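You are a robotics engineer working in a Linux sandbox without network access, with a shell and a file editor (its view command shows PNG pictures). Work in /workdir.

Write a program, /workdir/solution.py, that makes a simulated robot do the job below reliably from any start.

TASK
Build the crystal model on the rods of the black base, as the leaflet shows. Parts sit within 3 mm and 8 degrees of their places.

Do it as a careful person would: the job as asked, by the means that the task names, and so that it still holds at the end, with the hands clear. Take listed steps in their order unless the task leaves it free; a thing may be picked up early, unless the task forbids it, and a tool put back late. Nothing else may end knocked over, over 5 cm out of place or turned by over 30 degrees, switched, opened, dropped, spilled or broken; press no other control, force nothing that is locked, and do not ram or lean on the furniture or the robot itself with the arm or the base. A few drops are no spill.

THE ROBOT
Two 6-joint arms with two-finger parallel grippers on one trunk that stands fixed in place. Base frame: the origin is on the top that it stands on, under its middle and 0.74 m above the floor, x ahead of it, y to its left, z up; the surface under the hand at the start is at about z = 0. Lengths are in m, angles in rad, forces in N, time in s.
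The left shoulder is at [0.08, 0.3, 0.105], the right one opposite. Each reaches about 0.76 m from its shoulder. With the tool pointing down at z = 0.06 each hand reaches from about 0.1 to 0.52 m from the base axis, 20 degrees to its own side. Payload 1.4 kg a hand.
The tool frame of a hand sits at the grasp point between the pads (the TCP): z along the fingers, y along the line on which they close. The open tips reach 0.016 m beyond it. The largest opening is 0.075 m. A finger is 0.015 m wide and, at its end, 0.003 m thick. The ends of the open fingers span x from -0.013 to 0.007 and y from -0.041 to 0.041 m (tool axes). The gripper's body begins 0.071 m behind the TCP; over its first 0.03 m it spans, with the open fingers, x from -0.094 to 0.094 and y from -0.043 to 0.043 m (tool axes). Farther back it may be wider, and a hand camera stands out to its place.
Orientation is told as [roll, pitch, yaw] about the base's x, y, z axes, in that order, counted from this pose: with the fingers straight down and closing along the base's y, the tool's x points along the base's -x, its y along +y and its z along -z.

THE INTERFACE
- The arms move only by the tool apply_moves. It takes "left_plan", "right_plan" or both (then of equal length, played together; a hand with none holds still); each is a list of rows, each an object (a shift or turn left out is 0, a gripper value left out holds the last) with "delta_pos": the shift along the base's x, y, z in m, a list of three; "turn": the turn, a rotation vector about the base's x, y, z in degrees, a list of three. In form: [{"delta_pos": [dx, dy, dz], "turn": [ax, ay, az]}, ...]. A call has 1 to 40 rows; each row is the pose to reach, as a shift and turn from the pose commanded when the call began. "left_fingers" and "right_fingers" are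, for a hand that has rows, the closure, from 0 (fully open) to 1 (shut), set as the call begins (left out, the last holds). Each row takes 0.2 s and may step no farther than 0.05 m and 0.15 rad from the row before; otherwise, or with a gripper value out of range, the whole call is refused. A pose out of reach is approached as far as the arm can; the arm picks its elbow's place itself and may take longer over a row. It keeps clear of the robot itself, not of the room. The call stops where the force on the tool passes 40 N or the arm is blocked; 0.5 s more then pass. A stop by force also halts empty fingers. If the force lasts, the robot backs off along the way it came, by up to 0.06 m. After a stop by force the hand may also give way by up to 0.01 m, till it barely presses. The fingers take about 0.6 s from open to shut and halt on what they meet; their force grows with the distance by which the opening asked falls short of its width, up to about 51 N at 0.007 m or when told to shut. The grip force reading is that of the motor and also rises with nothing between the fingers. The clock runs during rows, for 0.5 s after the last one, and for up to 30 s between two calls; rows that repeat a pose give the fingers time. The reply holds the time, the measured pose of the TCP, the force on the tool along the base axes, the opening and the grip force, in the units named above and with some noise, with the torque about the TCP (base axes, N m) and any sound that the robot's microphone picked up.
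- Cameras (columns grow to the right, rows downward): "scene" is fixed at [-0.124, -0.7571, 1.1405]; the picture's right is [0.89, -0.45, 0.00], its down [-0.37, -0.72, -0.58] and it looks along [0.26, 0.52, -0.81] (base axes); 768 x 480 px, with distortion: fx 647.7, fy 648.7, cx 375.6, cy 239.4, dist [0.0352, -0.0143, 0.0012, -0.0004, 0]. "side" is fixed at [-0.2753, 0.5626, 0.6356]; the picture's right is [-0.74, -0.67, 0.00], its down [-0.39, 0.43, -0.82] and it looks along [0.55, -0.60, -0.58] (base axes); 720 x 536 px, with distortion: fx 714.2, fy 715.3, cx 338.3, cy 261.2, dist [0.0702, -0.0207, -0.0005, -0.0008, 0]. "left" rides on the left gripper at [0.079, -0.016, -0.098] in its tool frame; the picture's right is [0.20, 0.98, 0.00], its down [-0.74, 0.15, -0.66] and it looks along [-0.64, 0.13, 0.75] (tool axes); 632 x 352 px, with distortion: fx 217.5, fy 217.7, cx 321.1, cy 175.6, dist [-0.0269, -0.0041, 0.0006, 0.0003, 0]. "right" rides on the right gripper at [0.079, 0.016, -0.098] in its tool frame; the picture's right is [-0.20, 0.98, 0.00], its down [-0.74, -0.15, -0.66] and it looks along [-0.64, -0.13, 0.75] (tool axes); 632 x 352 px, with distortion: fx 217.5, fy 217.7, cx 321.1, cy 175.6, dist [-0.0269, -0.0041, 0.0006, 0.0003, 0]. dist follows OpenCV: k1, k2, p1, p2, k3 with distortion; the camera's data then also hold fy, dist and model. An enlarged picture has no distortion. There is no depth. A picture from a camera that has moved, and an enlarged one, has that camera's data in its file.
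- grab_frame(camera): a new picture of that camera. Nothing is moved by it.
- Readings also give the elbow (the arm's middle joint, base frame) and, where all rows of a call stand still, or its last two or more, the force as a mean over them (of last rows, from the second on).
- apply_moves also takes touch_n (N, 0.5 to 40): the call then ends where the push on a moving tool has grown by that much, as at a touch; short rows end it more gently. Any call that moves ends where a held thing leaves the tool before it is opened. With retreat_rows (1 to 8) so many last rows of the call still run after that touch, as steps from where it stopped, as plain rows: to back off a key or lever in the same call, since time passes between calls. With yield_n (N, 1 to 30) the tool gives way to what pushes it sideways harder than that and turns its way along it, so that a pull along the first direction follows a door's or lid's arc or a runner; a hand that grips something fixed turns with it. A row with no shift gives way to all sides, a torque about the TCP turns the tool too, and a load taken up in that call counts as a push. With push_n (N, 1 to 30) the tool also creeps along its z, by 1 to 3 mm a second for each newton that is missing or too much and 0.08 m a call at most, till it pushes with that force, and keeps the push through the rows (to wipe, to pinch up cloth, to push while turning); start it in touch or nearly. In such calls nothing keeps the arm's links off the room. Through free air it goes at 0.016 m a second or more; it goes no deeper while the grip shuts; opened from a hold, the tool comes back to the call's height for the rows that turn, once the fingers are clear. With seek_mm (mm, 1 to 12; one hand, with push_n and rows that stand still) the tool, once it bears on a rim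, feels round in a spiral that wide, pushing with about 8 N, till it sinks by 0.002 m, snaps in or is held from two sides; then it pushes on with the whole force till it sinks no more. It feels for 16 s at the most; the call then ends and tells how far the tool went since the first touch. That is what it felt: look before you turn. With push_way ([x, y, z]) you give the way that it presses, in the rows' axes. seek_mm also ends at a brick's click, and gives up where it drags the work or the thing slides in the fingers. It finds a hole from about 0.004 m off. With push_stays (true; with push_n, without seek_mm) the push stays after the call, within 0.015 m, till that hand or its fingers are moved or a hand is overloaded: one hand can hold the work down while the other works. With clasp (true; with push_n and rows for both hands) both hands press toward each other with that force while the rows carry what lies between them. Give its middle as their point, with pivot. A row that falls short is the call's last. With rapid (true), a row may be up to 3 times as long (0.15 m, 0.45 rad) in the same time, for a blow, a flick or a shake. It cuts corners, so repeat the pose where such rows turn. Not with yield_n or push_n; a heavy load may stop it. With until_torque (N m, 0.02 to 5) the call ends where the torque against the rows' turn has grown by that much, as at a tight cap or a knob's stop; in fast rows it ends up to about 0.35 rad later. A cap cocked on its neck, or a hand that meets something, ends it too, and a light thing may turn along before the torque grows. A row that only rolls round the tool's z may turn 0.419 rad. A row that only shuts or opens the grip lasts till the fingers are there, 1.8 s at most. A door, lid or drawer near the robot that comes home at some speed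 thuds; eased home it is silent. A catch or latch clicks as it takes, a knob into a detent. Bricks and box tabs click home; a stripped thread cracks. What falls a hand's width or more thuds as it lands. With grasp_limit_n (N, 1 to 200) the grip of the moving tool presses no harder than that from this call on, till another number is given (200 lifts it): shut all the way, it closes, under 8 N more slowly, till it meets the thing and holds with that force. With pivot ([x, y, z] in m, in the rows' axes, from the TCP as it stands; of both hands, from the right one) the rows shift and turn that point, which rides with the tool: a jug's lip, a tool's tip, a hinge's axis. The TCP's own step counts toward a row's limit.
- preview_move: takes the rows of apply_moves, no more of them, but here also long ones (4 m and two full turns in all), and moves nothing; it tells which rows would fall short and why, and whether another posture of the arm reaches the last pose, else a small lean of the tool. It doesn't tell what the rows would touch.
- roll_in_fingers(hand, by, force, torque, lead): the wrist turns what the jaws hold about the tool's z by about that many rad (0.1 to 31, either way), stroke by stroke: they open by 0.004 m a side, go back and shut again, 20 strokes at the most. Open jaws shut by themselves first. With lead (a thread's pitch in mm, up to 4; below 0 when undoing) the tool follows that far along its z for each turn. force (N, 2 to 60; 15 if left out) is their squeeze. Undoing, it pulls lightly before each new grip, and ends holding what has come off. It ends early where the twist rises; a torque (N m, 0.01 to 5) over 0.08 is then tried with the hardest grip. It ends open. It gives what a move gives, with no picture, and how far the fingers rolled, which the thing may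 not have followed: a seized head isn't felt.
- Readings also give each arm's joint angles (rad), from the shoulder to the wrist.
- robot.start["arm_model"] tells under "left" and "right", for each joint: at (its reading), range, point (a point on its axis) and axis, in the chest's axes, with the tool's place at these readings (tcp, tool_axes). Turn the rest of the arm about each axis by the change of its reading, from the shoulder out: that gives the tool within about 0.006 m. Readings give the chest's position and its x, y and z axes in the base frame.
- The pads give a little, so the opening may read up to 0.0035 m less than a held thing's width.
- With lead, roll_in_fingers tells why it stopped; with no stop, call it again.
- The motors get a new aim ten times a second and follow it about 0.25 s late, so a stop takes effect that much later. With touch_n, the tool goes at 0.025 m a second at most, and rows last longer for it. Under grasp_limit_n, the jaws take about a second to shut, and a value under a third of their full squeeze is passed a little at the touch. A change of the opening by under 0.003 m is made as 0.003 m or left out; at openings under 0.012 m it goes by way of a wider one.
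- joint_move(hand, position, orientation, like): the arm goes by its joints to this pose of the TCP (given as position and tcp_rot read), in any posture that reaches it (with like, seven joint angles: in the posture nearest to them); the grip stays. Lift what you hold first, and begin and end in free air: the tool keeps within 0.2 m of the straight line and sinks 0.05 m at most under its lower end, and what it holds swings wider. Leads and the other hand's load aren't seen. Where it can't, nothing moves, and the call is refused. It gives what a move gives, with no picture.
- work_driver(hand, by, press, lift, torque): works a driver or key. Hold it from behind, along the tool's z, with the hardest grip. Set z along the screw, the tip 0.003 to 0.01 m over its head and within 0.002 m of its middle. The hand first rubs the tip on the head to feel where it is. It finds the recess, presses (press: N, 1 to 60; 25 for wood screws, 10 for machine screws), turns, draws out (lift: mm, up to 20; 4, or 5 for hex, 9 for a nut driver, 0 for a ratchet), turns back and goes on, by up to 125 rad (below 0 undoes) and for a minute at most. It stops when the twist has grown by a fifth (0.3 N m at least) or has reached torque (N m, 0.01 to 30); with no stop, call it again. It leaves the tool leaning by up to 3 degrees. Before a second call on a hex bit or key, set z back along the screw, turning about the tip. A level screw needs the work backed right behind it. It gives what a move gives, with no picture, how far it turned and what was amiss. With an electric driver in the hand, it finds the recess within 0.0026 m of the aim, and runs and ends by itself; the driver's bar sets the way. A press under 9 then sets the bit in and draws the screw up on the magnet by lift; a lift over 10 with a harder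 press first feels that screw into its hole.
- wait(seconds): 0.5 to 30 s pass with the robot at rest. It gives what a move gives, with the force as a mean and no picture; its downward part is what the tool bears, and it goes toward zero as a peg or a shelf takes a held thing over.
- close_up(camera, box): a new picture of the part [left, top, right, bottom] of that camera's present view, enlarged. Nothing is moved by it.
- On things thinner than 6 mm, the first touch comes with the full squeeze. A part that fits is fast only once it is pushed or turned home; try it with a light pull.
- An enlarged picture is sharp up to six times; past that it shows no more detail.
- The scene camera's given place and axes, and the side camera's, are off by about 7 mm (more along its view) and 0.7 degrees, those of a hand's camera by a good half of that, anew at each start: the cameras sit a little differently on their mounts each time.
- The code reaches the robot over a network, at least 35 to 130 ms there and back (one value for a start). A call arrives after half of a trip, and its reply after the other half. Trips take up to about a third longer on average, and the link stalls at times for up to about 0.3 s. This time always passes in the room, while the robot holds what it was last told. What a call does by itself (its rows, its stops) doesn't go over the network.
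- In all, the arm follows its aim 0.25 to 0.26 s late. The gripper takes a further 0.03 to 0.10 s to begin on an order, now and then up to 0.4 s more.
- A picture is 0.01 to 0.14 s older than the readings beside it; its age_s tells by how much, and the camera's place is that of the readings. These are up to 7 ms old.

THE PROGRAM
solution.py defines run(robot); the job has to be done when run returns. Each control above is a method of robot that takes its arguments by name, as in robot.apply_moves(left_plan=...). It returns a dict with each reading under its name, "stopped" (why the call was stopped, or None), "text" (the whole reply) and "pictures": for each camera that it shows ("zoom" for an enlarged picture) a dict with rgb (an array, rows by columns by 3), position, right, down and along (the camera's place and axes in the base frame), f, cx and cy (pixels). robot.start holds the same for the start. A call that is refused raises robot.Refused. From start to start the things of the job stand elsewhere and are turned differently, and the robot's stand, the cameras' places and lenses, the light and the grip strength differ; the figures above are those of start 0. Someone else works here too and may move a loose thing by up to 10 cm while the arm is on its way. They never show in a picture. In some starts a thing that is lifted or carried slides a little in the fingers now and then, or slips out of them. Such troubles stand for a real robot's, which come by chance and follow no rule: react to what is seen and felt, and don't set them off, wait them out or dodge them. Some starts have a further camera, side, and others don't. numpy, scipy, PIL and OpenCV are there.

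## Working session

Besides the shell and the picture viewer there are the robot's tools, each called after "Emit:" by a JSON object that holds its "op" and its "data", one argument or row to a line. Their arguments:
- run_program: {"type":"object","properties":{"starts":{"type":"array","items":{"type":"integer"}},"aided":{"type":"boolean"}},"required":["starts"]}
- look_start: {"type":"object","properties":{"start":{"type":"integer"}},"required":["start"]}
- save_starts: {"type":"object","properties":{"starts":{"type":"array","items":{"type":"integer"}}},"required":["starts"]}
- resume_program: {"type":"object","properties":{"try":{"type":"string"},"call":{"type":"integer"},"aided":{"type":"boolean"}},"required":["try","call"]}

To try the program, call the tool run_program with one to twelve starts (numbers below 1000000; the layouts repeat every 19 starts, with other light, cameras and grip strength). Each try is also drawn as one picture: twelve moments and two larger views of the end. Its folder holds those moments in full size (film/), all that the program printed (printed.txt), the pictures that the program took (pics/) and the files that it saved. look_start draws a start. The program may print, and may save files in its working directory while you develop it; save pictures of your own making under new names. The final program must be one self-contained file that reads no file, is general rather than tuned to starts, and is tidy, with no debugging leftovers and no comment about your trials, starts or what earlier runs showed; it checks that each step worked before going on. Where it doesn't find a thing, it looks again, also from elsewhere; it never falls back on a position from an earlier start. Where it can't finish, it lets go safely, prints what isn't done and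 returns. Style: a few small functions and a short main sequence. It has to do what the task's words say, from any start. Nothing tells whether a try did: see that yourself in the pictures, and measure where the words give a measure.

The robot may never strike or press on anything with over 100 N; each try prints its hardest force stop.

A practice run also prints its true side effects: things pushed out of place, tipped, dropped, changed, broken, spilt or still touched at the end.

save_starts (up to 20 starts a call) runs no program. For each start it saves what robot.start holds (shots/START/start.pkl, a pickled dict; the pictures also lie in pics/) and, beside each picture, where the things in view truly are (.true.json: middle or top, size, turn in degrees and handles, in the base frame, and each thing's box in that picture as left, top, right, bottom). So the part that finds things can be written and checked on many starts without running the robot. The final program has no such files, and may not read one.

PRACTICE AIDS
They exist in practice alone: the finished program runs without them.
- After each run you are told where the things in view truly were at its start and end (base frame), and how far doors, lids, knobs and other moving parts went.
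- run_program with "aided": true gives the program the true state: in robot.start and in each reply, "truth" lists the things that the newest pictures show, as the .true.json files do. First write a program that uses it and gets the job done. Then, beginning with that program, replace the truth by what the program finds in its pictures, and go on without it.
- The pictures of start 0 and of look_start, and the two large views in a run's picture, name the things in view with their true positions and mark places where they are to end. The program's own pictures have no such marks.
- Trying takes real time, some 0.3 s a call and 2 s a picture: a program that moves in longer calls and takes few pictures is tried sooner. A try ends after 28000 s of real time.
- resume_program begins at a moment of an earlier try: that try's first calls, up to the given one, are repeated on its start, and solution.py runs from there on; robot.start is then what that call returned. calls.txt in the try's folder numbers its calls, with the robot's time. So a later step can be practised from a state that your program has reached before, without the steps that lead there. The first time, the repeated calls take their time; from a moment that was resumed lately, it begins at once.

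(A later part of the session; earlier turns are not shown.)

```bash
cd /workdir; cat > t1.py <<'E'
import pickle,json,numpy as np,cv2,glob
for i in range(19):
    s=pickle.load(open(f'shots/{i}/start.pkl','rb'))
    th={}
    for f in glob.glob(f'shots/{i}/pics/*.true.json'):
        for t in json.load(open(f))['things']:
            th[(t['name'],tuple(t['centre']))]=t
    print('START',i,list(s['pictures']),{c:(p['rgb'].shape,p['f'],np.round(p['position'],2).tolist()) for c,p in s['pictures'].items() if c in('scene','side')}, s['left_position'],s['right_position'], s['chest position'])
    for k in sorted(th):
        t=th[k]; print('   ',t['name'],t['centre'],t['size'],t['yaw'],t['tilt'], {a:b for a,b in t.items() if a not in('name','centre','size','yaw','tilt','box','foot_top_z')})
E
python3 t1.py | head -420
```

```text
START 0 ['scene', 'right', 'left', 'side'] {'scene': ((480, 768, 3), 647.7, [-0.12, -0.76, 1.14]), 'side': ((536, 720, 3), 714.2, [-0.28, 0.56, 0.64])} [0.3959, 0.2954, 0.1173] [0.3971, -0.2964, 0.1189] [0.0001, -0.0001, 0.1049]
    green ball [0.167, -0.31, 0.017] [0.036, 0.034, 0.033] -74.0 97 {}
    green ball [0.171, -0.004, 0.017] [0.036, 0.034, 0.033] 170.0 0 {}
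    green ball [0.175, -0.095, 0.017] [0.036, 0.034, 0.033] 71.0 0 {}
    green ball [0.2, 0.155, 0.029] [0.036, 0.034, 0.033] -145.0 0 {}
    green ball [0.244, -0.237, 0.029] [0.036, 0.034, 0.033] 56.0 0 {}
    green ball [0.261, 0.383, 0.017] [0.036, 0.034, 0.033] -167.0 0 {}
    green ball [0.37, -0.247, 0.017] [0.036, 0.034, 0.033] 132.0 0 {}
    green ball [0.402, 0.246, 0.017] [0.036, 0.034, 0.033] -105.0 0 {}
    model base [0.305, -0.042, 0.067] [0.15, 0.15, 0.133] -86.0 0 {}
    orange spacer [0.403, 0.322, 0.023] [0.013, 0.013, 0.047] -121.0 0 {}
    peg board [0.269, -0.307, 0.012] [0.24, 0.13, 0.024] -100.0 0 {}
    purple ball [0.206, -0.44, 0.015] [0.033, 0.031, 0.03] 60.0 0 {}
    white spacer [0.295, 0.158, 0.04] [0.013, 0.013, 0.057] -88.0 0 {}
    white spacer [0.297, 0.098, 0.04] [0.013, 0.013, 0.057] -88.0 0 {}
    white spacer [0.298, -0.343, 0.04] [0.013, 0.013, 0.057] -100.0 0 {}
    white spacer [0.309, -0.284, 0.04] [0.013, 0.013, 0.057] -100.0 0 {}
START 1 ['scene', 'right', 'left', 'side'] {'scene': ((480, 768, 3), 647.7, [-0.03, 0.64, 1.2]), 'side': ((536, 720, 3), 750.8, [0.08, 0.06, 1.06])} [0.397, 0.2958, 0.1128] [0.398, -0.2953, 0.119] [0.0001, -0.0, 0.1051]
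    green ball [0.279, -0.208, 0.017] [0.036, 0.034, 0.033] 97.0 0 {}
    green ball [0.284, 0.091, 0.017] [0.036, 0.034, 0.033] 104.0 0 {}
    green ball [0.312, -0.088, 0.017] [0.036, 0.034, 0.033] 28.0 0 {}
    green ball [0.364, -0.363, 0.017] [0.036, 0.034, 0.033] 43.0 0 {}
    green ball [0.366, 0.382, 0.029] [0.036, 0.034, 0.033] 8.0 0 {}
    green ball [0.449, -0.42, 0.017] [0.036, 0.034, 0.033] -168.0 111 {}
    green ball [0.455, 0.359, 0.017] [0.036, 0.034, 0.033] 37.0 112 {}
    green ball [0.505, 0.212, 0.017] [0.036, 0.034, 0.033] 107.0 0 {}
    model base [0.441, 0.005, 0.067] [0.15, 0.15, 0.133] -100.0 0 {}
    orange spacer [0.252, 0.286, 0.006] [0.013, 0.013, 0.047] -88.0 90 {}
    peg board [0.344, 0.295, 0.012] [0.24, 0.13, 0.024] -100.0 0 {}
    purple ball [0.396, -0.199, 0.027] [0.033, 0.031, 0.03] 18.0 2 {}
    white spacer [0.363, 0.2, 0.04] [0.013, 0.013, 0.057] -100.0 0 {}
    white spacer [0.373, 0.259, 0.04] [0.013, 0.013, 0.057] -100.0 0 {}
    white spacer [0.48, -0.255, 0.04] [0.013, 0.013, 0.057] -93.0 0 {}
    white spacer [0.483, -0.195, 0.04] [0.013, 0.013, 0.057] -93.0 0 {}
START 2 ['scene', 'right', 'left', 'side'] {'scene': ((480, 768, 3), 647.7, [-0.45, -1.06, 1.01]), 'side': ((536, 720, 3), 750.8, [0.05, -0.11, 0.97])} [0.3973, 0.2949, 0.1241] [0.3955, -0.2948, 0.1254] [-0.0, 0.0002, 0.105]
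    green ball [0.275, 0.173, 0.017] [0.036, 0.034, 0.033] 38.0 0 {}
    green ball [0.288, -0.191, 0.017] [0.036, 0.034, 0.033] -141.0 0 {}
    green ball [0.293, 0.247, 0.017] [0.036, 0.034, 0.033] -155.0 0 {}
    green ball [0.318, 0.328, 0.017] [0.036, 0.034, 0.033] 93.0 180 {}
    green ball [0.361, 0.167, 0.017] [0.036, 0.034, 0.033] 110.0 69 {}
    green ball [0.48, -0.05, 0.017] [0.036, 0.034, 0.033] -11.0 0 {}
    green ball [0.483, -0.209, 0.017] [0.036, 0.034, 0.033] 56.0 0 {}
    green ball [0.501, -0.126, 0.017] [0.036, 0.034, 0.033] 170.0 0 {}
    model base [0.324, 0.048, 0.067] [0.15, 0.15, 0.133] 178.0 0 {}
    orange spacer [0.404, 0.423, 0.023] [0.013, 0.013, 0.047] 158.0 0 {}
    peg board [0.439, 0.267, 0.012] [0.24, 0.13, 0.024] -87.0 0 {}
    purple ball [0.494, 0.031, 0.015] [0.033, 0.031, 0.03] 138.0 0 {}
    white spacer [0.434, -0.18, 0.04] [0.013, 0.013, 0.057] -88.0 0 {}
    white spacer [0.436, -0.24, 0.04] [0.013, 0.013, 0.057] -88.0 0 {}
    white spacer [0.475, 0.239, 0.04] [0.013, 0.013, 0.057] -87.0 0 {}
    white spacer [0.479, 0.179, 0.04] [0.013, 0.013, 0.057] -87.0 0 {}
START 3 ['scene', 'right', 'left', 'side'] {'scene': ((480, 768, 3), 647.7, [0.44, 1.09, 1.01]), 'side': ((536, 720, 3), 750.8, [0.11, -0.41, 0.86])} [0.2139, 0.5146, 0.1124] [0.3973, -0.2956, 0.1192] [-0.0, -0.0, 0.1049]
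    green ball [0.285, -0.206, 0.017] [0.036, 0.034, 0.033] -176.0 0 {}
    green ball [0.286, 0.125, 0.017] [0.036, 0.034, 0.033] 73.0 0 {}
    green ball [0.317, 0.363, 0.017] [0.036, 0.034, 0.033] -5.0 0 {}
    green ball [0.342, 0.549, 0.017] [0.036, 0.034, 0.033] -64.0 0 {}
    green ball [0.345, -0.272, 0.017] [0.036, 0.034, 0.033] 168.0 0 {}
    green ball [0.412, -0.103, 0.029] [0.036, 0.034, 0.033] -138.0 0 {}
    green ball [0.414, 0.301, 0.029] [0.036, 0.034, 0.033] -17.0 0 {}
    green ball [0.525, 0.418, 0.017] [0.036, 0.034, 0.033] -95.0 0 {}
    model base [0.414, 0.116, 0.067] [0.15, 0.15, 0.133] -88.0 0 {}
    orange spacer [0.284, 0.458, 0.023] [0.013, 0.013, 0.047] 0.0 0 {}
    peg board [0.449, -0.109, 0.012] [0.24, 0.13, 0.024] -85.0 0 {}
    purple ball [0.575, -0.169, 0.015] [0.033, 0.031, 0.03] 23.0 180 {}
    white spacer [0.459, 0.387, 0.04] [0.013, 0.013, 0.057] -89.0 0 {}
    white spacer [0.46, 0.327, 0.04] [0.013, 0.013, 0.057] -89.0 0 {}
    white spacer [0.481, -0.075, 0.04] [0.013, 0.013, 0.057] -85.0 0 {}
    white spacer [0.487, -0.135, 0.04] [0.013, 0.013, 0.057] -85.0 0 {}
START 4 ['scene', 'right', 'left', 'side'] {'scene': ((480, 768, 3), 486.2, [0.56, 0.59, 0.9]), 'side': ((536, 720, 3), 737.9, [0.02, 0.01, 1.03])} [0.2168, 0.5145, 0.1112] [0.3965, -0.2953, 0.1191] [-0.0, 0.0002, 0.105]
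    green ball [0.232, 0.031, 0.017] [0.036, 0.034, 0.033] -170.0 0 {}
    green ball [0.251, -0.141, 0.017] [0.036, 0.034, 0.033] -89.0 111 {}
    green ball [0.262, 0.24, 0.017] [0.036, 0.034, 0.033] 65.0 0 {}
    green ball [0.313, -0.289, 0.017] [0.036, 0.034, 0.033] -170.0 0 {}
    green ball [0.324, 0.519, 0.017] [0.036, 0.034, 0.033] -168.0 0 {}
    green ball [0.426, 0.447, 0.029] [0.036, 0.034, 0.033] 91.0 0 {}
    green ball [0.441, 0.014, 0.017] [0.036, 0.034, 0.033] -91.0 0 {}
    green ball [0.443, 0.385, 0.029] [0.036, 0.034, 0.033] 39.0 0 {}
    model base [0.353, 0.126, 0.067] [0.15, 0.15, 0.133] -90.0 0 {}
    orange spacer [0.228, 0.463, 0.023] [0.013, 0.013, 0.047] 28.0 0 {}
    peg board [0.355, -0.12, 0.012] [0.24, 0.13, 0.024] -90.0 0 {}
    purple ball [0.394, -0.27, 0.016] [0.033, 0.031, 0.03] 64.0 54 {}
    white spacer [0.39, -0.15, 0.04] [0.013, 0.013, 0.057] -90.0 0 {}
    white spacer [0.39, -0.09, 0.04] [0.013, 0.013, 0.057] -90.0 0 {}
    white spacer [0.433, 0.331, 0.04] [0.013, 0.013, 0.057] -82.0 0 {}
    white spacer [0.441, 0.272, 0.04] [0.013, 0.013, 0.057] -82.0 0 {}
START 5 ['scene', 'right', 'left', 'side'] {'scene': ((480, 768, 3), 647.7, [-0.37, -0.81, 0.78]), 'side': ((536, 720, 3), 750.8, [0.06, -0.01, 1.05])} [0.3965, 0.2954, 0.1126] [0.3978, -0.2962, 0.1188] [-0.0, 0.0, 0.105]
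    green ball [0.272, 0.326, 0.017] [0.036, 0.034, 0.033] -144.0 0 {}
    green ball [0.276, -0.345, 0.017] [0.036, 0.034, 0.033] -40.0 0 {}
    green ball [0.279, -0.277, 0.017] [0.036, 0.034, 0.033] 23.0 0 {}
    green ball [0.282, -0.032, 0.017] [0.036, 0.034, 0.033] 100.0 0 {}
    green ball [0.356, 0.125, 0.017] [0.036, 0.034, 0.033] 4.0 97 {}
    green ball [0.396, 0.455, 0.017] [0.036, 0.034, 0.033] 110.0 180 {}
    green ball [0.504, 0.231, 0.017] [0.036, 0.034, 0.033] 107.0 0 {}
    green ball [0.507, -0.257, 0.017] [0.036, 0.034, 0.033] 174.0 0 {}
    model base [0.4, 0.022, 0.067] [0.15, 0.15, 0.133] -94.0 0 {}
    orange spacer [0.484, 0.131, 0.023] [0.013, 0.013, 0.047] 38.0 0 {}
    peg board [0.384, 0.276, 0.012] [0.24, 0.13, 0.024] -91.0 0 {}
    purple ball [0.411, -0.368, 0.015] [0.033, 0.031, 0.03] 56.0 0 {}
    white spacer [0.401, -0.234, 0.04] [0.013, 0.013, 0.057] -93.0 0 {}
    white spacer [0.404, -0.174, 0.04] [0.013, 0.013, 0.057] -93.0 0 {}
    white spacer [0.417, 0.185, 0.04] [0.013, 0.013, 0.057] -91.0 0 {}
    white spacer [0.419, 0.245, 0.04] [0.013, 0.013, 0.057] -91.0 0 {}
START 6 ['scene', 'right', 'left', 'side'] {'scene': ((480, 768, 3), 623.4, [-0.06, -0.38, 0.83]), 'side': ((536, 720, 3), 750.8, [-0.07, 0.12, 1.37])} [0.3975, 0.2947, 0.1127] [0.3989, -0.2954, 0.1191] [-0.0002, 0.0001, 0.1051]
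    green ball [0.231, 0.062, 0.017] [0.036, 0.034, 0.033] 89.0 0 {}
    green ball [0.242, 0.225, 0.017] [0.036, 0.034, 0.033] -144.0 0 {}
    green ball [0.254, 0.366, 0.017] [0.036, 0.034, 0.033] 158.0 0 {}
    green ball [0.28, -0.173, 0.017] [0.036, 0.034, 0.033] -16.0 0 {}
    green ball [0.374, 0.518, 0.017] [0.036, 0.034, 0.033] -9.0 0 {}
    green ball [0.386, -0.021, 0.029] [0.036, 0.034, 0.033] 158.0 0 {}
    green ball [0.475, 0.419, 0.017] [0.036, 0.034, 0.033] -19.0 0 {}
    green ball [0.494, -0.158, 0.017] [0.036, 0.034, 0.033] -179.0 69 {}
    model base [0.375, 0.151, 0.067] [0.15, 0.15, 0.133] -87.0 0 {}
    orange spacer [0.438, 0.327, 0.023] [0.013, 0.013, 0.047] 142.0 0 {}
    peg board [0.355, 0.37, 0.012] [0.24, 0.13, 0.024] -90.0 0 {}
    purple ball [0.319, -0.29, 0.015] [0.033, 0.031, 0.03] -162.0 0 {}
    white spacer [0.39, 0.28, 0.04] [0.013, 0.013, 0.057] -90.0 0 {}
    white spacer [0.39, 0.34, 0.04] [0.013, 0.013, 0.057] -90.0 0 {}
    white spacer [0.403, -0.143, 0.04] [0.013, 0.013, 0.057] -93.0 0 {}
    white spacer [0.407, -0.084, 0.04] [0.013, 0.013, 0.057] -93.0 0 {}
START 7 ['scene', 'right', 'left', 'side'] {'scene': ((480, 768, 3), 569.3, [-0.32, 0.5, 0.69]), 'side': ((536, 720, 3), 735.8, [-0.14, -0.17, 1.03])} [0.398, 0.295, 0.1105] [0.3964, -0.2962, 0.1218] [0.0, -0.0002, 0.1049]
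    green ball [0.126, -0.04, 0.017] [0.036, 0.034, 0.033] -61.0 0 {}
    green ball [0.144, -0.402, 0.017] [0.036, 0.034, 0.033] 13.0 0 {}
    green ball [0.158, 0.337, 0.017] [0.036, 0.034, 0.033] 77.0 0 {}
    green ball [0.164, -0.171, 0.017] [0.036, 0.034, 0.033] 77.0 0 {}
    green ball [0.19, 0.161, 0.017] [0.036, 0.034, 0.033] -144.0 0 {}
    green ball [0.294, 0.325, 0.029] [0.036, 0.034, 0.033] 65.0 0 {}
    green ball [0.34, -0.171, 0.017] [0.036, 0.034, 0.033] 28.0 0 {}
    green ball [0.365, -0.278, 0.017] [0.036, 0.034, 0.033] -102.0 0 {}
    model base [0.256, -0.033, 0.067] [0.15, 0.15, 0.133] -86.0 0 {}
    orange spacer [0.367, -0.001, 0.023] [0.013, 0.013, 0.047] -26.0 0 {}
    peg board [0.272, 0.242, 0.012] [0.24, 0.13, 0.024] -84.0 0 {}
    purple ball [0.321, -0.466, 0.016] [0.033, 0.031, 0.03] -167.0 97 {}
    white spacer [0.29, -0.3, 0.04] [0.013, 0.013, 0.057] -90.0 0 {}
    white spacer [0.29, -0.24, 0.04] [0.013, 0.013, 0.057] -90.0 0 {}
    white spacer [0.31, 0.217, 0.04] [0.013, 0.013, 0.057] -84.0 0 {}
    white spacer [0.317, 0.157, 0.04] [0.013, 0.013, 0.057] -84.0 0 {}
START 8 ['scene', 'right', 'left', 'side'] {'scene': ((480, 768, 3), 620.8, [0.62, 0.45, 0.88]), 'side': ((536, 720, 3), 750.8, [0.05, -0.02, 1.0])} [0.3967, 0.2956, 0.113] [0.3974, -0.2952, 0.1195] [0.0001, -0.0001, 0.105]
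    green ball [0.272, -0.168, 0.017] [0.036, 0.034, 0.033] -100.0 0 {}
    green ball [0.282, 0.122, 0.017] [0.036, 0.034, 0.033] 11.0 0 {}
    green ball [0.286, -0.022, 0.017] [0.036, 0.034, 0.033] -175.0 0 {}
    green ball [0.296, 0.305, 0.017] [0.036, 0.034, 0.033] 57.0 0 {}
    green ball [0.306, -0.195, 0.017] [0.036, 0.034, 0.033] -40.0 69 {}
    green ball [0.354, 0.099, 0.029] [0.036, 0.034, 0.033] 60.0 0 {}
    green ball [0.477, 0.232, 0.029] [0.036, 0.034, 0.033] 90.0 0 {}
    green ball [0.523, -0.281, 0.017] [0.036, 0.034, 0.033] 101.0 97 {}
    model base [0.44, -0.035, 0.067] [0.15, 0.15, 0.133] -92.0 0 {}
    orange spacer [0.364, 0.351, 0.023] [0.013, 0.013, 0.047] 10.0 0 {}
    peg board [0.405, -0.27, 0.012] [0.24, 0.13, 0.024] -90.0 0 {}
    purple ball [0.495, -0.384, 0.015] [0.033, 0.031, 0.03] -5.0 0 {}
    white spacer [0.44, -0.3, 0.04] [0.013, 0.013, 0.057] -90.0 0 {}
    white spacer [0.44, -0.24, 0.04] [0.013, 0.013, 0.057] -90.0 0 {}
    white spacer [0.447, 0.122, 0.04] [0.013, 0.013, 0.057] -93.0 0 {}
    white spacer [0.45, 0.182, 0.04] [0.013, 0.013, 0.057] -93.0 0 {}
START 9 ['scene', 'right', 'left', 'side'] {'scene': ((480, 768, 3), 579.0, [-0.09, -0.6, 0.76]), 'side': ((536, 720, 3), 750.8, [0.05, -0.03, 1.01])} [0.3988, 0.2948, 0.1127] [0.3979, -0.2955, 0.1189] [0.0002, 0.0, 0.1049]
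    green ball [0.185, 0.239, 0.017] [0.036, 0.034, 0.033] 160.0 0 {}
    green ball [0.261, 0.133, 0.017] [0.036, 0.034, 0.033] -83.0 0 {}
    green ball [0.333, -0.226, 0.029] [0.036, 0.034, 0.033] -66.0 0 {}
    green ball [0.374, -0.435, 0.017] [0.036, 0.034, 0.033] 55.0 0 {}
    green ball [0.448, -0.209, 0.017] [0.036, 0.034, 0.033] -53.0 0 {}
    green ball [0.455, 0.18, 0.017] [0.036, 0.034, 0.033] 88.0 0 {}
    green ball [0.459, -0.3, 0.017] [0.036, 0.034, 0.033] -19.0 0 {}
    green ball [0.486, 0.27, 0.017] [0.036, 0.034, 0.033] -8.0 0 {}
    model base [0.378, -0.043, 0.067] [0.15, 0.15, 0.133] -99.0 0 {}
    orange spacer [0.298, 0.252, 0.035] [0.013, 0.013, 0.047] 116.0 0 {}
    peg board [0.348, -0.275, 0.012] [0.24, 0.13, 0.024] -90.0 0 {}
    purple ball [0.245, 0.049, 0.015] [0.033, 0.031, 0.03] 98.0 0 {}
    white spacer [0.383, -0.305, 0.04] [0.013, 0.013, 0.057] -90.0 0 {}
    white spacer [0.383, -0.245, 0.04] [0.013, 0.013, 0.057] -90.0 0 {}
    white spacer [0.39, 0.13, 0.04] [0.013, 0.013, 0.057] -90.0 0 {}
    white spacer [0.39, 0.19, 0.04] [0.013, 0.013, 0.057] -90.0 0 {}
START 10 ['scene', 'right', 'left', 'side'] {'scene': ((480, 768, 3), 647.7, [-0.5, -0.92, 1.2]), 'side': ((536, 720, 3), 721.1, [0.08, 0.13, 1.05])} [0.3979, 0.2958, 0.1186] [0.3947, -0.2959, 0.1216] [-0.0, -0.0, 0.1049]
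    green ball [0.289, 0.387, 0.017] [0.036, 0.034, 0.033] 118.0 0 {}
    green ball [0.301, -0.084, 0.017] [0.036, 0.034, 0.033] 88.0 0 {}
    green ball [0.315, -0.334, 0.017] [0.036, 0.034, 0.033] 1.0 0 {}
    green ball [0.361, 0.207, 0.029] [0.036, 0.034, 0.033] 151.0 0 {}
    green ball [0.488, -0.29, 0.017] [0.036, 0.034, 0.033] 89.0 0 {}
    green ball [0.495, 0.238, 0.017] [0.036, 0.034, 0.033] -88.0 83 {}
    green ball [0.51, -0.201, 0.017] [0.036, 0.034, 0.033] -14.0 0 {}
    green ball [0.514, 0.345, 0.018] [0.036, 0.034, 0.033] -123.0 152 {}
    model base [0.364, 0.078, 0.067] [0.15, 0.15, 0.133] -96.0 0 {}
    orange spacer [0.405, 0.495, 0.023] [0.013, 0.013, 0.047] -32.0 0 {}
    peg board [0.398, 0.327, 0.012] [0.24, 0.13, 0.024] -88.0 0 {}
    purple ball [0.372, -0.014, 0.016] [0.033, 0.031, 0.03] -141.0 97 {}
    white spacer [0.434, 0.298, 0.04] [0.013, 0.013, 0.057] -88.0 0 {}
    white spacer [0.436, 0.238, 0.04] [0.013, 0.013, 0.057] -88.0 0 {}
    white spacer [0.44, -0.2, 0.04] [0.013, 0.013, 0.057] -90.0 0 {}
    white spacer [0.44, -0.14, 0.04] [0.013, 0.013, 0.057] -90.0 0 {}
START 11 ['scene', 'right', 'left', 'side'] {'scene': ((480, 768, 3), 647.7, [-0.16, -0.8, 1.5]), 'side': ((536, 720, 3), 750.8, [0.03, 0.16, 1.01])} [0.3957, 0.295, 0.114] [0.3958, -0.2956, 0.1208] [0.0001, 0.0001, 0.1049]
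    green ball [0.184, 0.13, 0.017] [0.036, 0.034, 0.033] 47.0 0 {}
    green ball [0.287, -0.031, 0.017] [0.036, 0.034, 0.033] -33.0 0 {}
    green ball [0.288, -0.241, 0.017] [0.036, 0.034, 0.033] -139.0 0 {}
    green ball [0.326, 0.383, 0.017] [0.036, 0.034, 0.033] 174.0 0 {}
    green ball [0.355, 0.125, 0.029] [0.036, 0.034, 0.033] -48.0 0 {}
    green ball [0.367, -0.235, 0.029] [0.036, 0.034, 0.033] 159.0 0 {}
    green ball [0.385, 0.312, 0.029] [0.036, 0.034, 0.033] -22.0 0 {}
    green ball [0.535, -0.304, 0.017] [0.036, 0.034, 0.033] 114.0 0 {}
    model base [0.412, -0.032, 0.067] [0.15, 0.15, 0.133] -85.0 0 {}
    orange spacer [0.508, 0.142, 0.023] [0.013, 0.013, 0.047] 13.0 0 {}
    peg board [0.367, -0.284, 0.012] [0.24, 0.13, 0.024] -98.0 0 {}
    purple ball [0.439, -0.178, 0.027] [0.033, 0.031, 0.03] -56.0 0 {}
    white spacer [0.398, -0.318, 0.04] [0.013, 0.013, 0.057] -98.0 0 {}
    white spacer [0.4, 0.106, 0.04] [0.013, 0.013, 0.057] -92.0 0 {}
    white spacer [0.402, 0.166, 0.04] [0.013, 0.013, 0.057] -92.0 0 {}
    white spacer [0.406, -0.259, 0.04] [0.013, 0.013, 0.057] -98.0 0 {}
START 12 ['scene', 'right', 'left', 'side'] {'scene': ((480, 768, 3), 647.7, [-0.72, -0.93, 1.04]), 'side': ((536, 720, 3), 750.8, [0.07, -0.1, 1.03])} [0.3973, 0.2959, 0.1133] [0.3964, -0.2954, 0.1198] [-0.0001, 0.0001, 0.105]
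    green ball [0.224, 0.209, 0.017] [0.036, 0.034, 0.033] 154.0 0 {}
    green ball [0.235, -0.36, 0.017] [0.036, 0.034, 0.033] -178.0 0 {}
    green ball [0.25, -0.077, 0.017] [0.036, 0.034, 0.033] 35.0 0 {}
    green ball [0.27, 0.346, 0.017] [0.036, 0.034, 0.033] -112.0 0 {}
    green ball [0.273, 0.422, 0.017] [0.036, 0.034, 0.033] -168.0 0 {}
    green ball [0.435, -0.277, 0.029] [0.036, 0.034, 0.033] 133.0 0 {}
    green ball [0.456, 0.061, 0.017] [0.036, 0.034, 0.033] 157.0 0 {}
    green ball [0.485, 0.313, 0.017] [0.036, 0.034, 0.033] -35.0 0 {}
    model base [0.311, 0.056, 0.067] [0.15, 0.15, 0.133] -179.0 0 {}
    orange spacer [0.487, 0.265, 0.023] [0.013, 0.013, 0.047] -87.0 0 {}
    peg board [0.362, 0.308, 0.012] [0.24, 0.13, 0.024] -87.0 0 {}
    purple ball [0.448, -0.034, 0.016] [0.033, 0.031, 0.03] -14.0 89 {}
    white spacer [0.399, 0.279, 0.04] [0.013, 0.013, 0.057] -87.0 0 {}
    white spacer [0.401, 0.219, 0.04] [0.013, 0.013, 0.057] -87.0 0 {}
    white spacer [0.421, -0.231, 0.04] [0.013, 0.013, 0.057] -93.0 0 {}
    white spacer [0.425, -0.171, 0.04] [0.013, 0.013, 0.057] -93.0 0 {}
START 13 ['scene', 'right', 'left', 'side'] {'scene': ((480, 768, 3), 647.7, [0.65, -1.33, 1.19]), 'side': ((536, 720, 3), 723.5, [0.12, -0.08, 1.02])} [0.396, 0.2956, 0.1131] [0.3959, -0.2957, 0.1197] [-0.0, 0.0, 0.105]
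    green ball [0.275, 0.259, 0.017] [0.036, 0.034, 0.033] 124.0 0 {}
    green ball [0.288, -0.078, 0.017] [0.036, 0.034, 0.033] -55.0 0 {}
    green ball [0.29, 0.124, 0.017] [0.036, 0.034, 0.033] -14.0 0 {}
    green ball [0.299, -0.197, 0.017] [0.036, 0.034, 0.033] 80.0 0 {}
    green ball [0.405, -0.459, 0.029] [0.036, 0.034, 0.033] -59.0 0 {}
    green ball [0.441, 0.228, 0.029] [0.036, 0.034, 0.033] 178.0 0 {}
    green ball [0.508, -0.34, 0.017] [0.036, 0.034, 0.033] 35.0 0 {}
    green ball [0.513, 0.195, 0.017] [0.036, 0.034, 0.033] 5.0 0 {}
    model base [0.421, -0.09, 0.067] [0.15, 0.15, 0.133] -91.0 0 {}
    orange spacer [0.46, 0.033, 0.023] [0.013, 0.013, 0.047] 63.0 0 {}
    peg board [0.384, -0.364, 0.012] [0.24, 0.13, 0.024] -94.0 0 {}
    purple ball [0.375, -0.313, 0.027] [0.033, 0.031, 0.03] -103.0 0 {}
    white spacer [0.416, -0.397, 0.04] [0.013, 0.013, 0.057] -94.0 0 {}
    white spacer [0.421, -0.337, 0.04] [0.013, 0.013, 0.057] -94.0 0 {}
    white spacer [0.448, 0.112, 0.04] [0.013, 0.013, 0.057] -99.0 0 {}
    white spacer [0.458, 0.171, 0.04] [0.013, 0.013, 0.057] -99.0 0 {}
START 14 ['scene', 'right', 'left', 'side'] {'scene': ((480, 768, 3), 647.7, [-0.26, 0.7, 0.62]), 'side': ((536, 720, 3), 750.8, [-0.01, 0.08, 1.04])} [0.3961, 0.2951, 0.113] [0.398, -0.2951, 0.1189] [-0.0001, -0.0001, 0.1047]
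    green ball [0.238, 0.412, 0.017] [0.036, 0.034, 0.033] 54.0 0 {}
    green ball [0.242, 0.011, 0.017] [0.036, 0.034, 0.033] 12.0 0 {}
    green ball [0.245, 0.284, 0.017] [0.036, 0.034, 0.033] 104.0 0 {}
    green ball [0.285, -0.285, 0.017] [0.036, 0.034, 0.033] 151.0 0 {}
    green ball [0.343, -0.213, 0.029] [0.036, 0.034, 0.033] 102.0 0 {}
    green ball [0.412, 0.504, 0.017] [0.036, 0.034, 0.033] -115.0 0 {}
    green ball [0.435, 0.088, 0.017] [0.036, 0.034, 0.033] 134.0 0 {}
    green ball [0.441, 0.172, 0.017] [0.036, 0.034, 0.033] -18.0 0 {}
    model base [0.303, 0.138, 0.067] [0.15, 0.15, 0.133] 8.0 0 {}
    orange spacer [0.461, 0.436, 0.023] [0.013, 0.013, 0.047] 148.0 0 {}
    peg board [0.367, 0.363, 0.012] [0.24, 0.13, 0.024] -88.0 0 {}
    purple ball [0.371, 0.023, 0.015] [0.033, 0.031, 0.03] -103.0 0 {}
    white spacer [0.39, -0.15, 0.04] [0.013, 0.013, 0.057] -90.0 0 {}
    white spacer [0.39, -0.09, 0.04] [0.013, 0.013, 0.057] -90.0 0 {}
    white spacer [0.403, 0.334, 0.04] [0.013, 0.013, 0.057] -88.0 0 {}
    white spacer [0.405, 0.274, 0.04] [0.013, 0.013, 0.057] -88.0 0 {}
START 15 ['scene', 'right', 'left', 'side'] {'scene': ((480, 768, 3), 647.7, [-0.25, 0.9, 1.41]), 'side': ((536, 720, 3), 750.8, [0.04, 0.03, 1.0])} [0.3968, 0.295, 0.1128] [0.3972, -0.2954, 0.1191] [0.0001, 0.0001, 0.105]
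    green ball [0.291, 0.07, 0.017] [0.036, 0.034, 0.033] 121.0 0 {}
    green ball [0.296, 0.315, 0.017] [0.036, 0.034, 0.033] 31.0 126 {}
    green ball [0.3, 0.233, 0.017] [0.036, 0.034, 0.033] 0.0 0 {}
    green ball [0.317, 0.406, 0.017] [0.036, 0.034, 0.033] -171.0 0 {}
    green ball [0.341, -0.324, 0.017] [0.036, 0.034, 0.033] -98.0 0 {}
    green ball [0.401, -0.34, 0.017] [0.036, 0.034, 0.033] 103.0 0 {}
    green ball [0.401, -0.072, 0.029] [0.036, 0.034, 0.033] -170.0 0 {}
    green ball [0.507, 0.316, 0.017] [0.036, 0.034, 0.033] -16.0 0 {}
    model base [0.43, 0.054, 0.067] [0.15, 0.15, 0.133] -98.0 0 {}
    orange spacer [0.465, 0.389, 0.035] [0.013, 0.013, 0.047] 6.0 0 {}
    peg board [0.405, 0.32, 0.012] [0.24, 0.13, 0.024] -90.0 0 {}
    purple ball [0.288, -0.061, 0.015] [0.033, 0.031, 0.03] -127.0 0 {}
    white spacer [0.44, -0.2, 0.04] [0.013, 0.013, 0.057] -90.0 0 {}
    white spacer [0.44, -0.14, 0.04] [0.013, 0.013, 0.057] -90.0 0 {}
    white spacer [0.44, 0.23, 0.04] [0.013, 0.013, 0.057] -90.0 0 {}
    white spacer [0.44, 0.29, 0.04] [0.013, 0.013, 0.057] -90.0 0 {}
START 16 ['scene', 'right', 'left', 'side'] {'scene': ((480, 768, 3), 641.8, [0.54, 0.91, 1.15]), 'side': ((536, 720, 3), 750.8, [-0.14, -0.06, 1.35])} [0.3959, 0.2948, 0.1128] [0.3979, -0.2956, 0.1193] [-0.0002, 0.0002, 0.105]
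    green ball [0.292, 0.499, 0.017] [0.036, 0.034, 0.033] 27.0 0 {}
    green ball [0.299, 0.417, 0.017] [0.036, 0.034, 0.033] 78.0 0 {}
    green ball [0.316, -0.111, 0.017] [0.036, 0.034, 0.033] 176.0 0 {}
    green ball [0.373, 0.55, 0.017] [0.036, 0.034, 0.033] 153.0 0 {}
    green ball [0.395, -0.235, 0.029] [0.036, 0.034, 0.033] -124.0 0 {}
    green ball [0.445, 0.458, 0.029] [0.036, 0.034, 0.033] -146.0 0 {}
    green ball [0.493, -0.002, 0.017] [0.036, 0.034, 0.033] -69.0 0 {}
    green ball [0.499, -0.202, 0.017] [0.036, 0.034, 0.033] 41.0 0 {}
    model base [0.291, 0.109, 0.067] [0.15, 0.15, 0.133] 2.0 0 {}
    orange spacer [0.421, 0.312, 0.035] [0.013, 0.013, 0.047] -136.0 0 {}
    peg board [0.431, 0.376, 0.012] [0.24, 0.13, 0.024] -86.0 0 {}
    purple ball [0.487, 0.191, 0.015] [0.033, 0.031, 0.03] -158.0 0 {}
    white spacer [0.44, -0.15, 0.04] [0.013, 0.013, 0.057] -90.0 0 {}
    white spacer [0.44, -0.09, 0.04] [0.013, 0.013, 0.057] -90.0 0 {}
    white spacer [0.468, 0.348, 0.04] [0.013, 0.013, 0.057] -86.0 0 {}
    white spacer [0.472, 0.288, 0.04] [0.013, 0.013, 0.057] -86.0 0 {}
START 17 ['scene', 'right', 'left', 'side'] {'scene': ((480, 768, 3), 502.6, [-0.16, 0.45, 0.87]), 'side': ((536, 720, 3), 750.8, [0.28, 0.22, 1.44])} [0.3958, 0.295, 0.1123] [0.3962, -0.2952, 0.1186] [-0.0, 0.0, 0.1049]
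    green ball [0.211, 0.429, 0.017] [0.036, 0.034, 0.033] -3.0 68 {}
    green ball [0.236, 0.317, 0.017] [0.036, 0.034, 0.033] -19.0 0 {}
    green ball [0.245, 0.197, 0.017] [0.036, 0.034, 0.033] 104.0 0 {}
    green ball [0.259, -0.344, 0.017] [0.036, 0.034, 0.033] -83.0 0 {}
    green ball [0.344, -0.179, 0.029] [0.036, 0.034, 0.033] 104.0 0 {}
    green ball [0.361, 0.427, 0.017] [0.036, 0.034, 0.033] 176.0 0 {}
    green ball [0.378, -0.083, 0.017] [0.036, 0.034, 0.033] -30.0 0 {}
    green ball [0.389, -0.381, 0.017] [0.036, 0.034, 0.033] 19.0 0 {}
    model base [0.33, 0.058, 0.067] [0.15, 0.15, 0.133] 89.0 0 {}
    orange spacer [0.462, 0.306, 0.023] [0.013, 0.013, 0.047] -62.0 0 {}
    peg board [0.355, 0.27, 0.012] [0.24, 0.13, 0.024] -90.0 0 {}
    purple ball [0.269, -0.063, 0.015] [0.033, 0.031, 0.03] -173.0 0 {}
    white spacer [0.39, -0.25, 0.04] [0.013, 0.013, 0.057] -90.0 0 {}
    white spacer [0.39, -0.19, 0.04] [0.013, 0.013, 0.057] -90.0 0 {}
    white spacer [0.39, 0.18, 0.04] [0.013, 0.013, 0.057] -90.0 0 {}
    white spacer [0.39, 0.24, 0.04] [0.013, 0.013, 0.057] -90.0 0 {}
START 18 ['scene', 'right', 'left', 'side'] {'scene': ((480, 768, 3), 647.7, [-0.37, -0.86, 1.4]), 'side': ((536, 720, 3), 750.8, [0.07, 0.0, 1.04])} [0.3968, 0.2952, 0.1127] [0.3968, -0.2956, 0.1191] [-0.0002, 0.0, 0.1051]
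    green ball [0.202, -0.305, 0.017] [0.036, 0.034, 0.033] -154.0 111 {}
    green ball [0.238, -0.32, 0.017] [0.036, 0.034, 0.033] -49.0 180 {}
    green ball [0.28, 0.27, 0.017] [0.036, 0.034, 0.033] 58.0 0 {}
    green ball [0.363, 0.113, 0.029] [0.036, 0.034, 0.033] 25.0 0 {}
    green ball [0.41, -0.387, 0.029] [0.036, 0.034, 0.033] 122.0 0 {}
    green ball [0.435, 0.307, 0.029] [0.036, 0.034, 0.033] 98.0 0 {}
    green ball [0.459, -0.271, 0.017] [0.036, 0.034, 0.033] -56.0 0 {}
    green ball [0.51, 0.297, 0.017] [0.036, 0.034, 0.033] 111.0 0 {}
    model base [0.368, -0.031, 0.067] [0.15, 0.15, 0.133] 12.0 0 {}
    orange spacer [0.418, 0.395, 0.023] [0.013, 0.013, 0.047] 78.0 0 {}
    peg board [0.367, -0.274, 0.012] [0.24, 0.13, 0.024] -88.0 0 {}
    purple ball [0.302, -0.185, 0.027] [0.033, 0.031, 0.03] 141.0 0 {}
    white spacer [0.401, -0.243, 0.04] [0.013, 0.013, 0.057] -88.0 0 {}
    white spacer [0.403, -0.303, 0.04] [0.013, 0.013, 0.057] -88.0 0 {}
    white spacer [0.427, 0.128, 0.04] [0.013, 0.013, 0.057] -94.0 0 {}
    white spacer [0.431, 0.188, 0.04] [0.013, 0.013, 0.057] -94.0 0 {}
```

```bash
cd /workdir; mkdir -p v; cat > t2.py <<'E'
import pickle,json,numpy as np,cv2,glob
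for k in range(0,19,4):
    ims=[]
    for i in range(k,min(k+4,19)):
        s=pickle.load(open(f'shots/{i}/start.pkl','rb'))
        im=s['pictures']['scene']['rgb'][:,:,::-1].copy()
        im=cv2.resize(im,(768,480))
        cv2.putText(im,str(i),(10,30),0,1,(255,255,255),2)
        ims.append(im)
    while len(ims)<4: ims.append(np.zeros_like(ims[0]))
    cv2.imwrite(f'v/m{k}.png',np.vstack([np.hstack(ims[:2]),np.hstack(ims[2:])]))
E
python3 t2.py
```

```text
(no output)
```

View /workdir/v/m0.png

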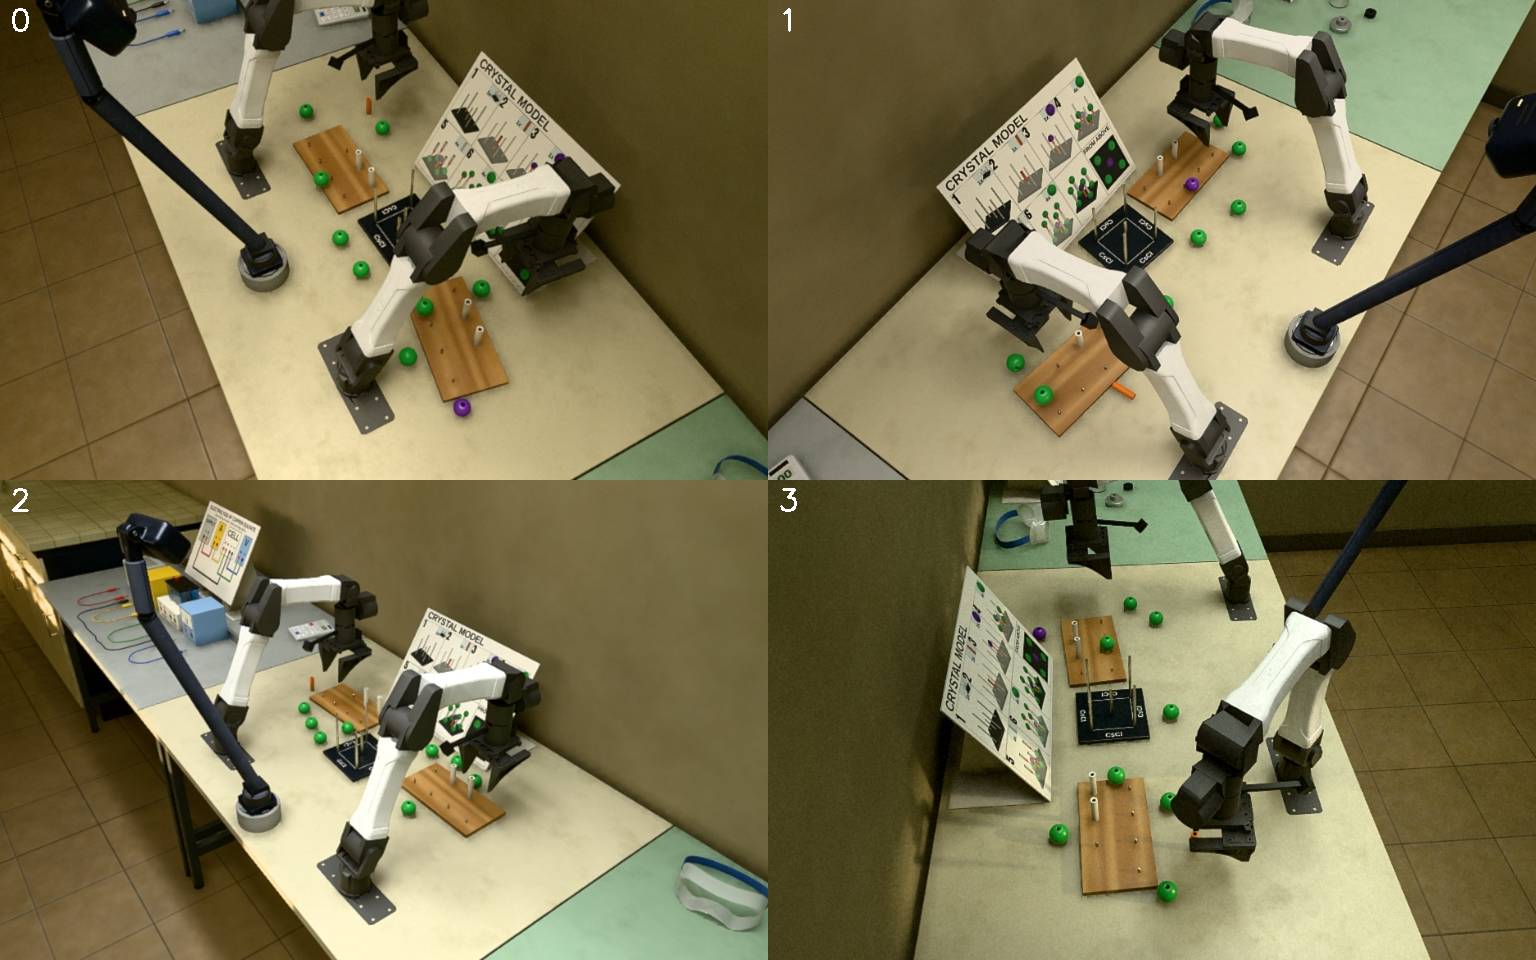

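View /workdir/v/m4.png

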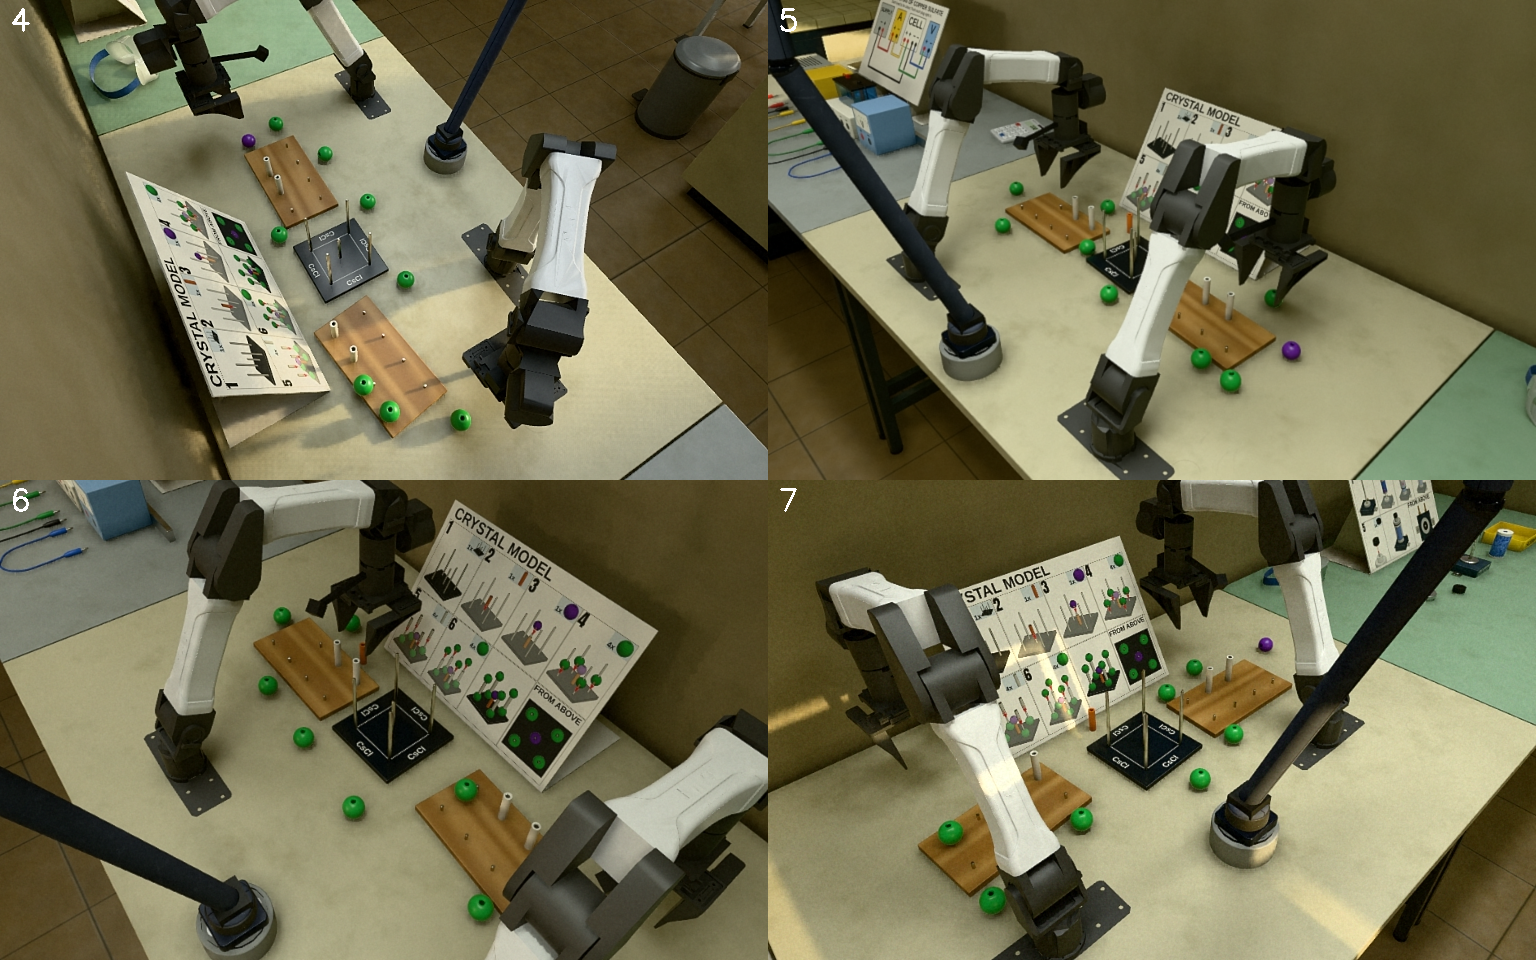

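View /workdir/v/m12.png

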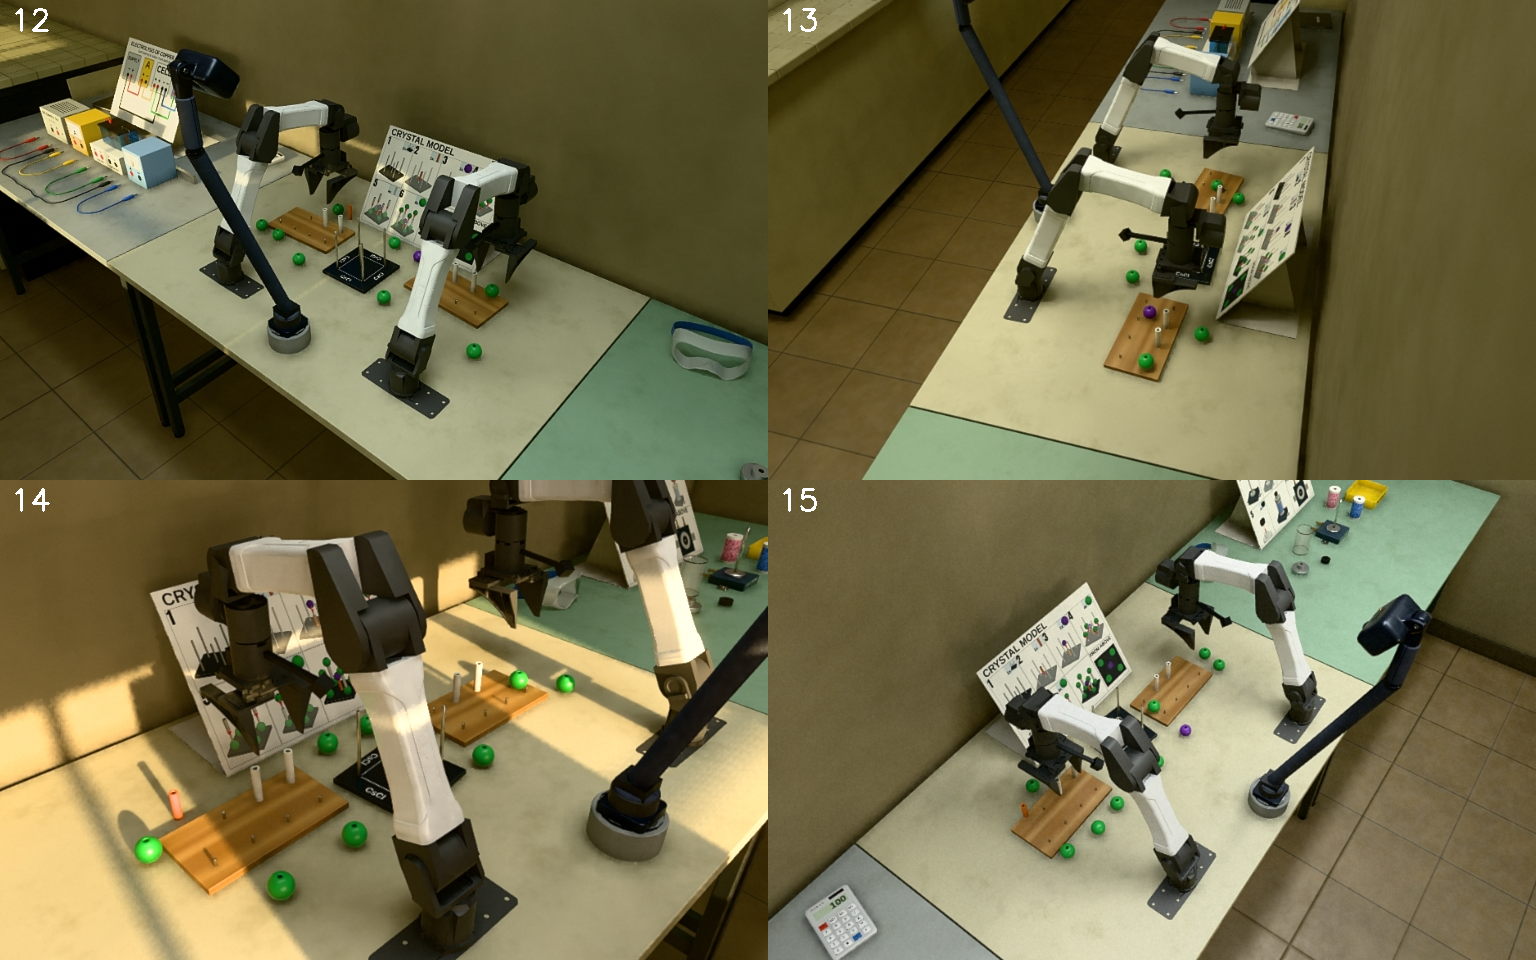

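```bash
cd /workdir; cat > t2.py <<'E'
import pickle,json,numpy as np,cv2,glob
ims=[]
for i in [1,2,4,8,13,17]:
    s=pickle.load(open(f'shots/{i}/start.pkl','rb'))
    im=s['pictures']['side']['rgb'][:,:,::-1].copy()
    cv2.putText(im,str(i),(10,30),0,1,(255,255,255),2)
    ims.append(im)
cv2.imwrite(f'v/side.png',np.vstack([np.hstack(ims[:3]),np.hstack(ims[3:])]))
E
python3 t2.py
cat > solution.py <<'E'
import numpy as np, cv2
def run(robot):
    for c,box in (('scene',[380,0,680,300]),('scene',[400,20,540,160]),('scene',[480,60,660,220]),('scene',[400,110,540,250]),('scene',[460,160,600,300]),('scene',[325,165,465,305])):
        r=robot.close_up(camera=c,box=box)
        print(r['text'])
        p=r['pictures']['zoom']
        print({k:(v if k!='rgb' else v.shape) for k,v in p.items()})
E
```

```text
(no output)
```

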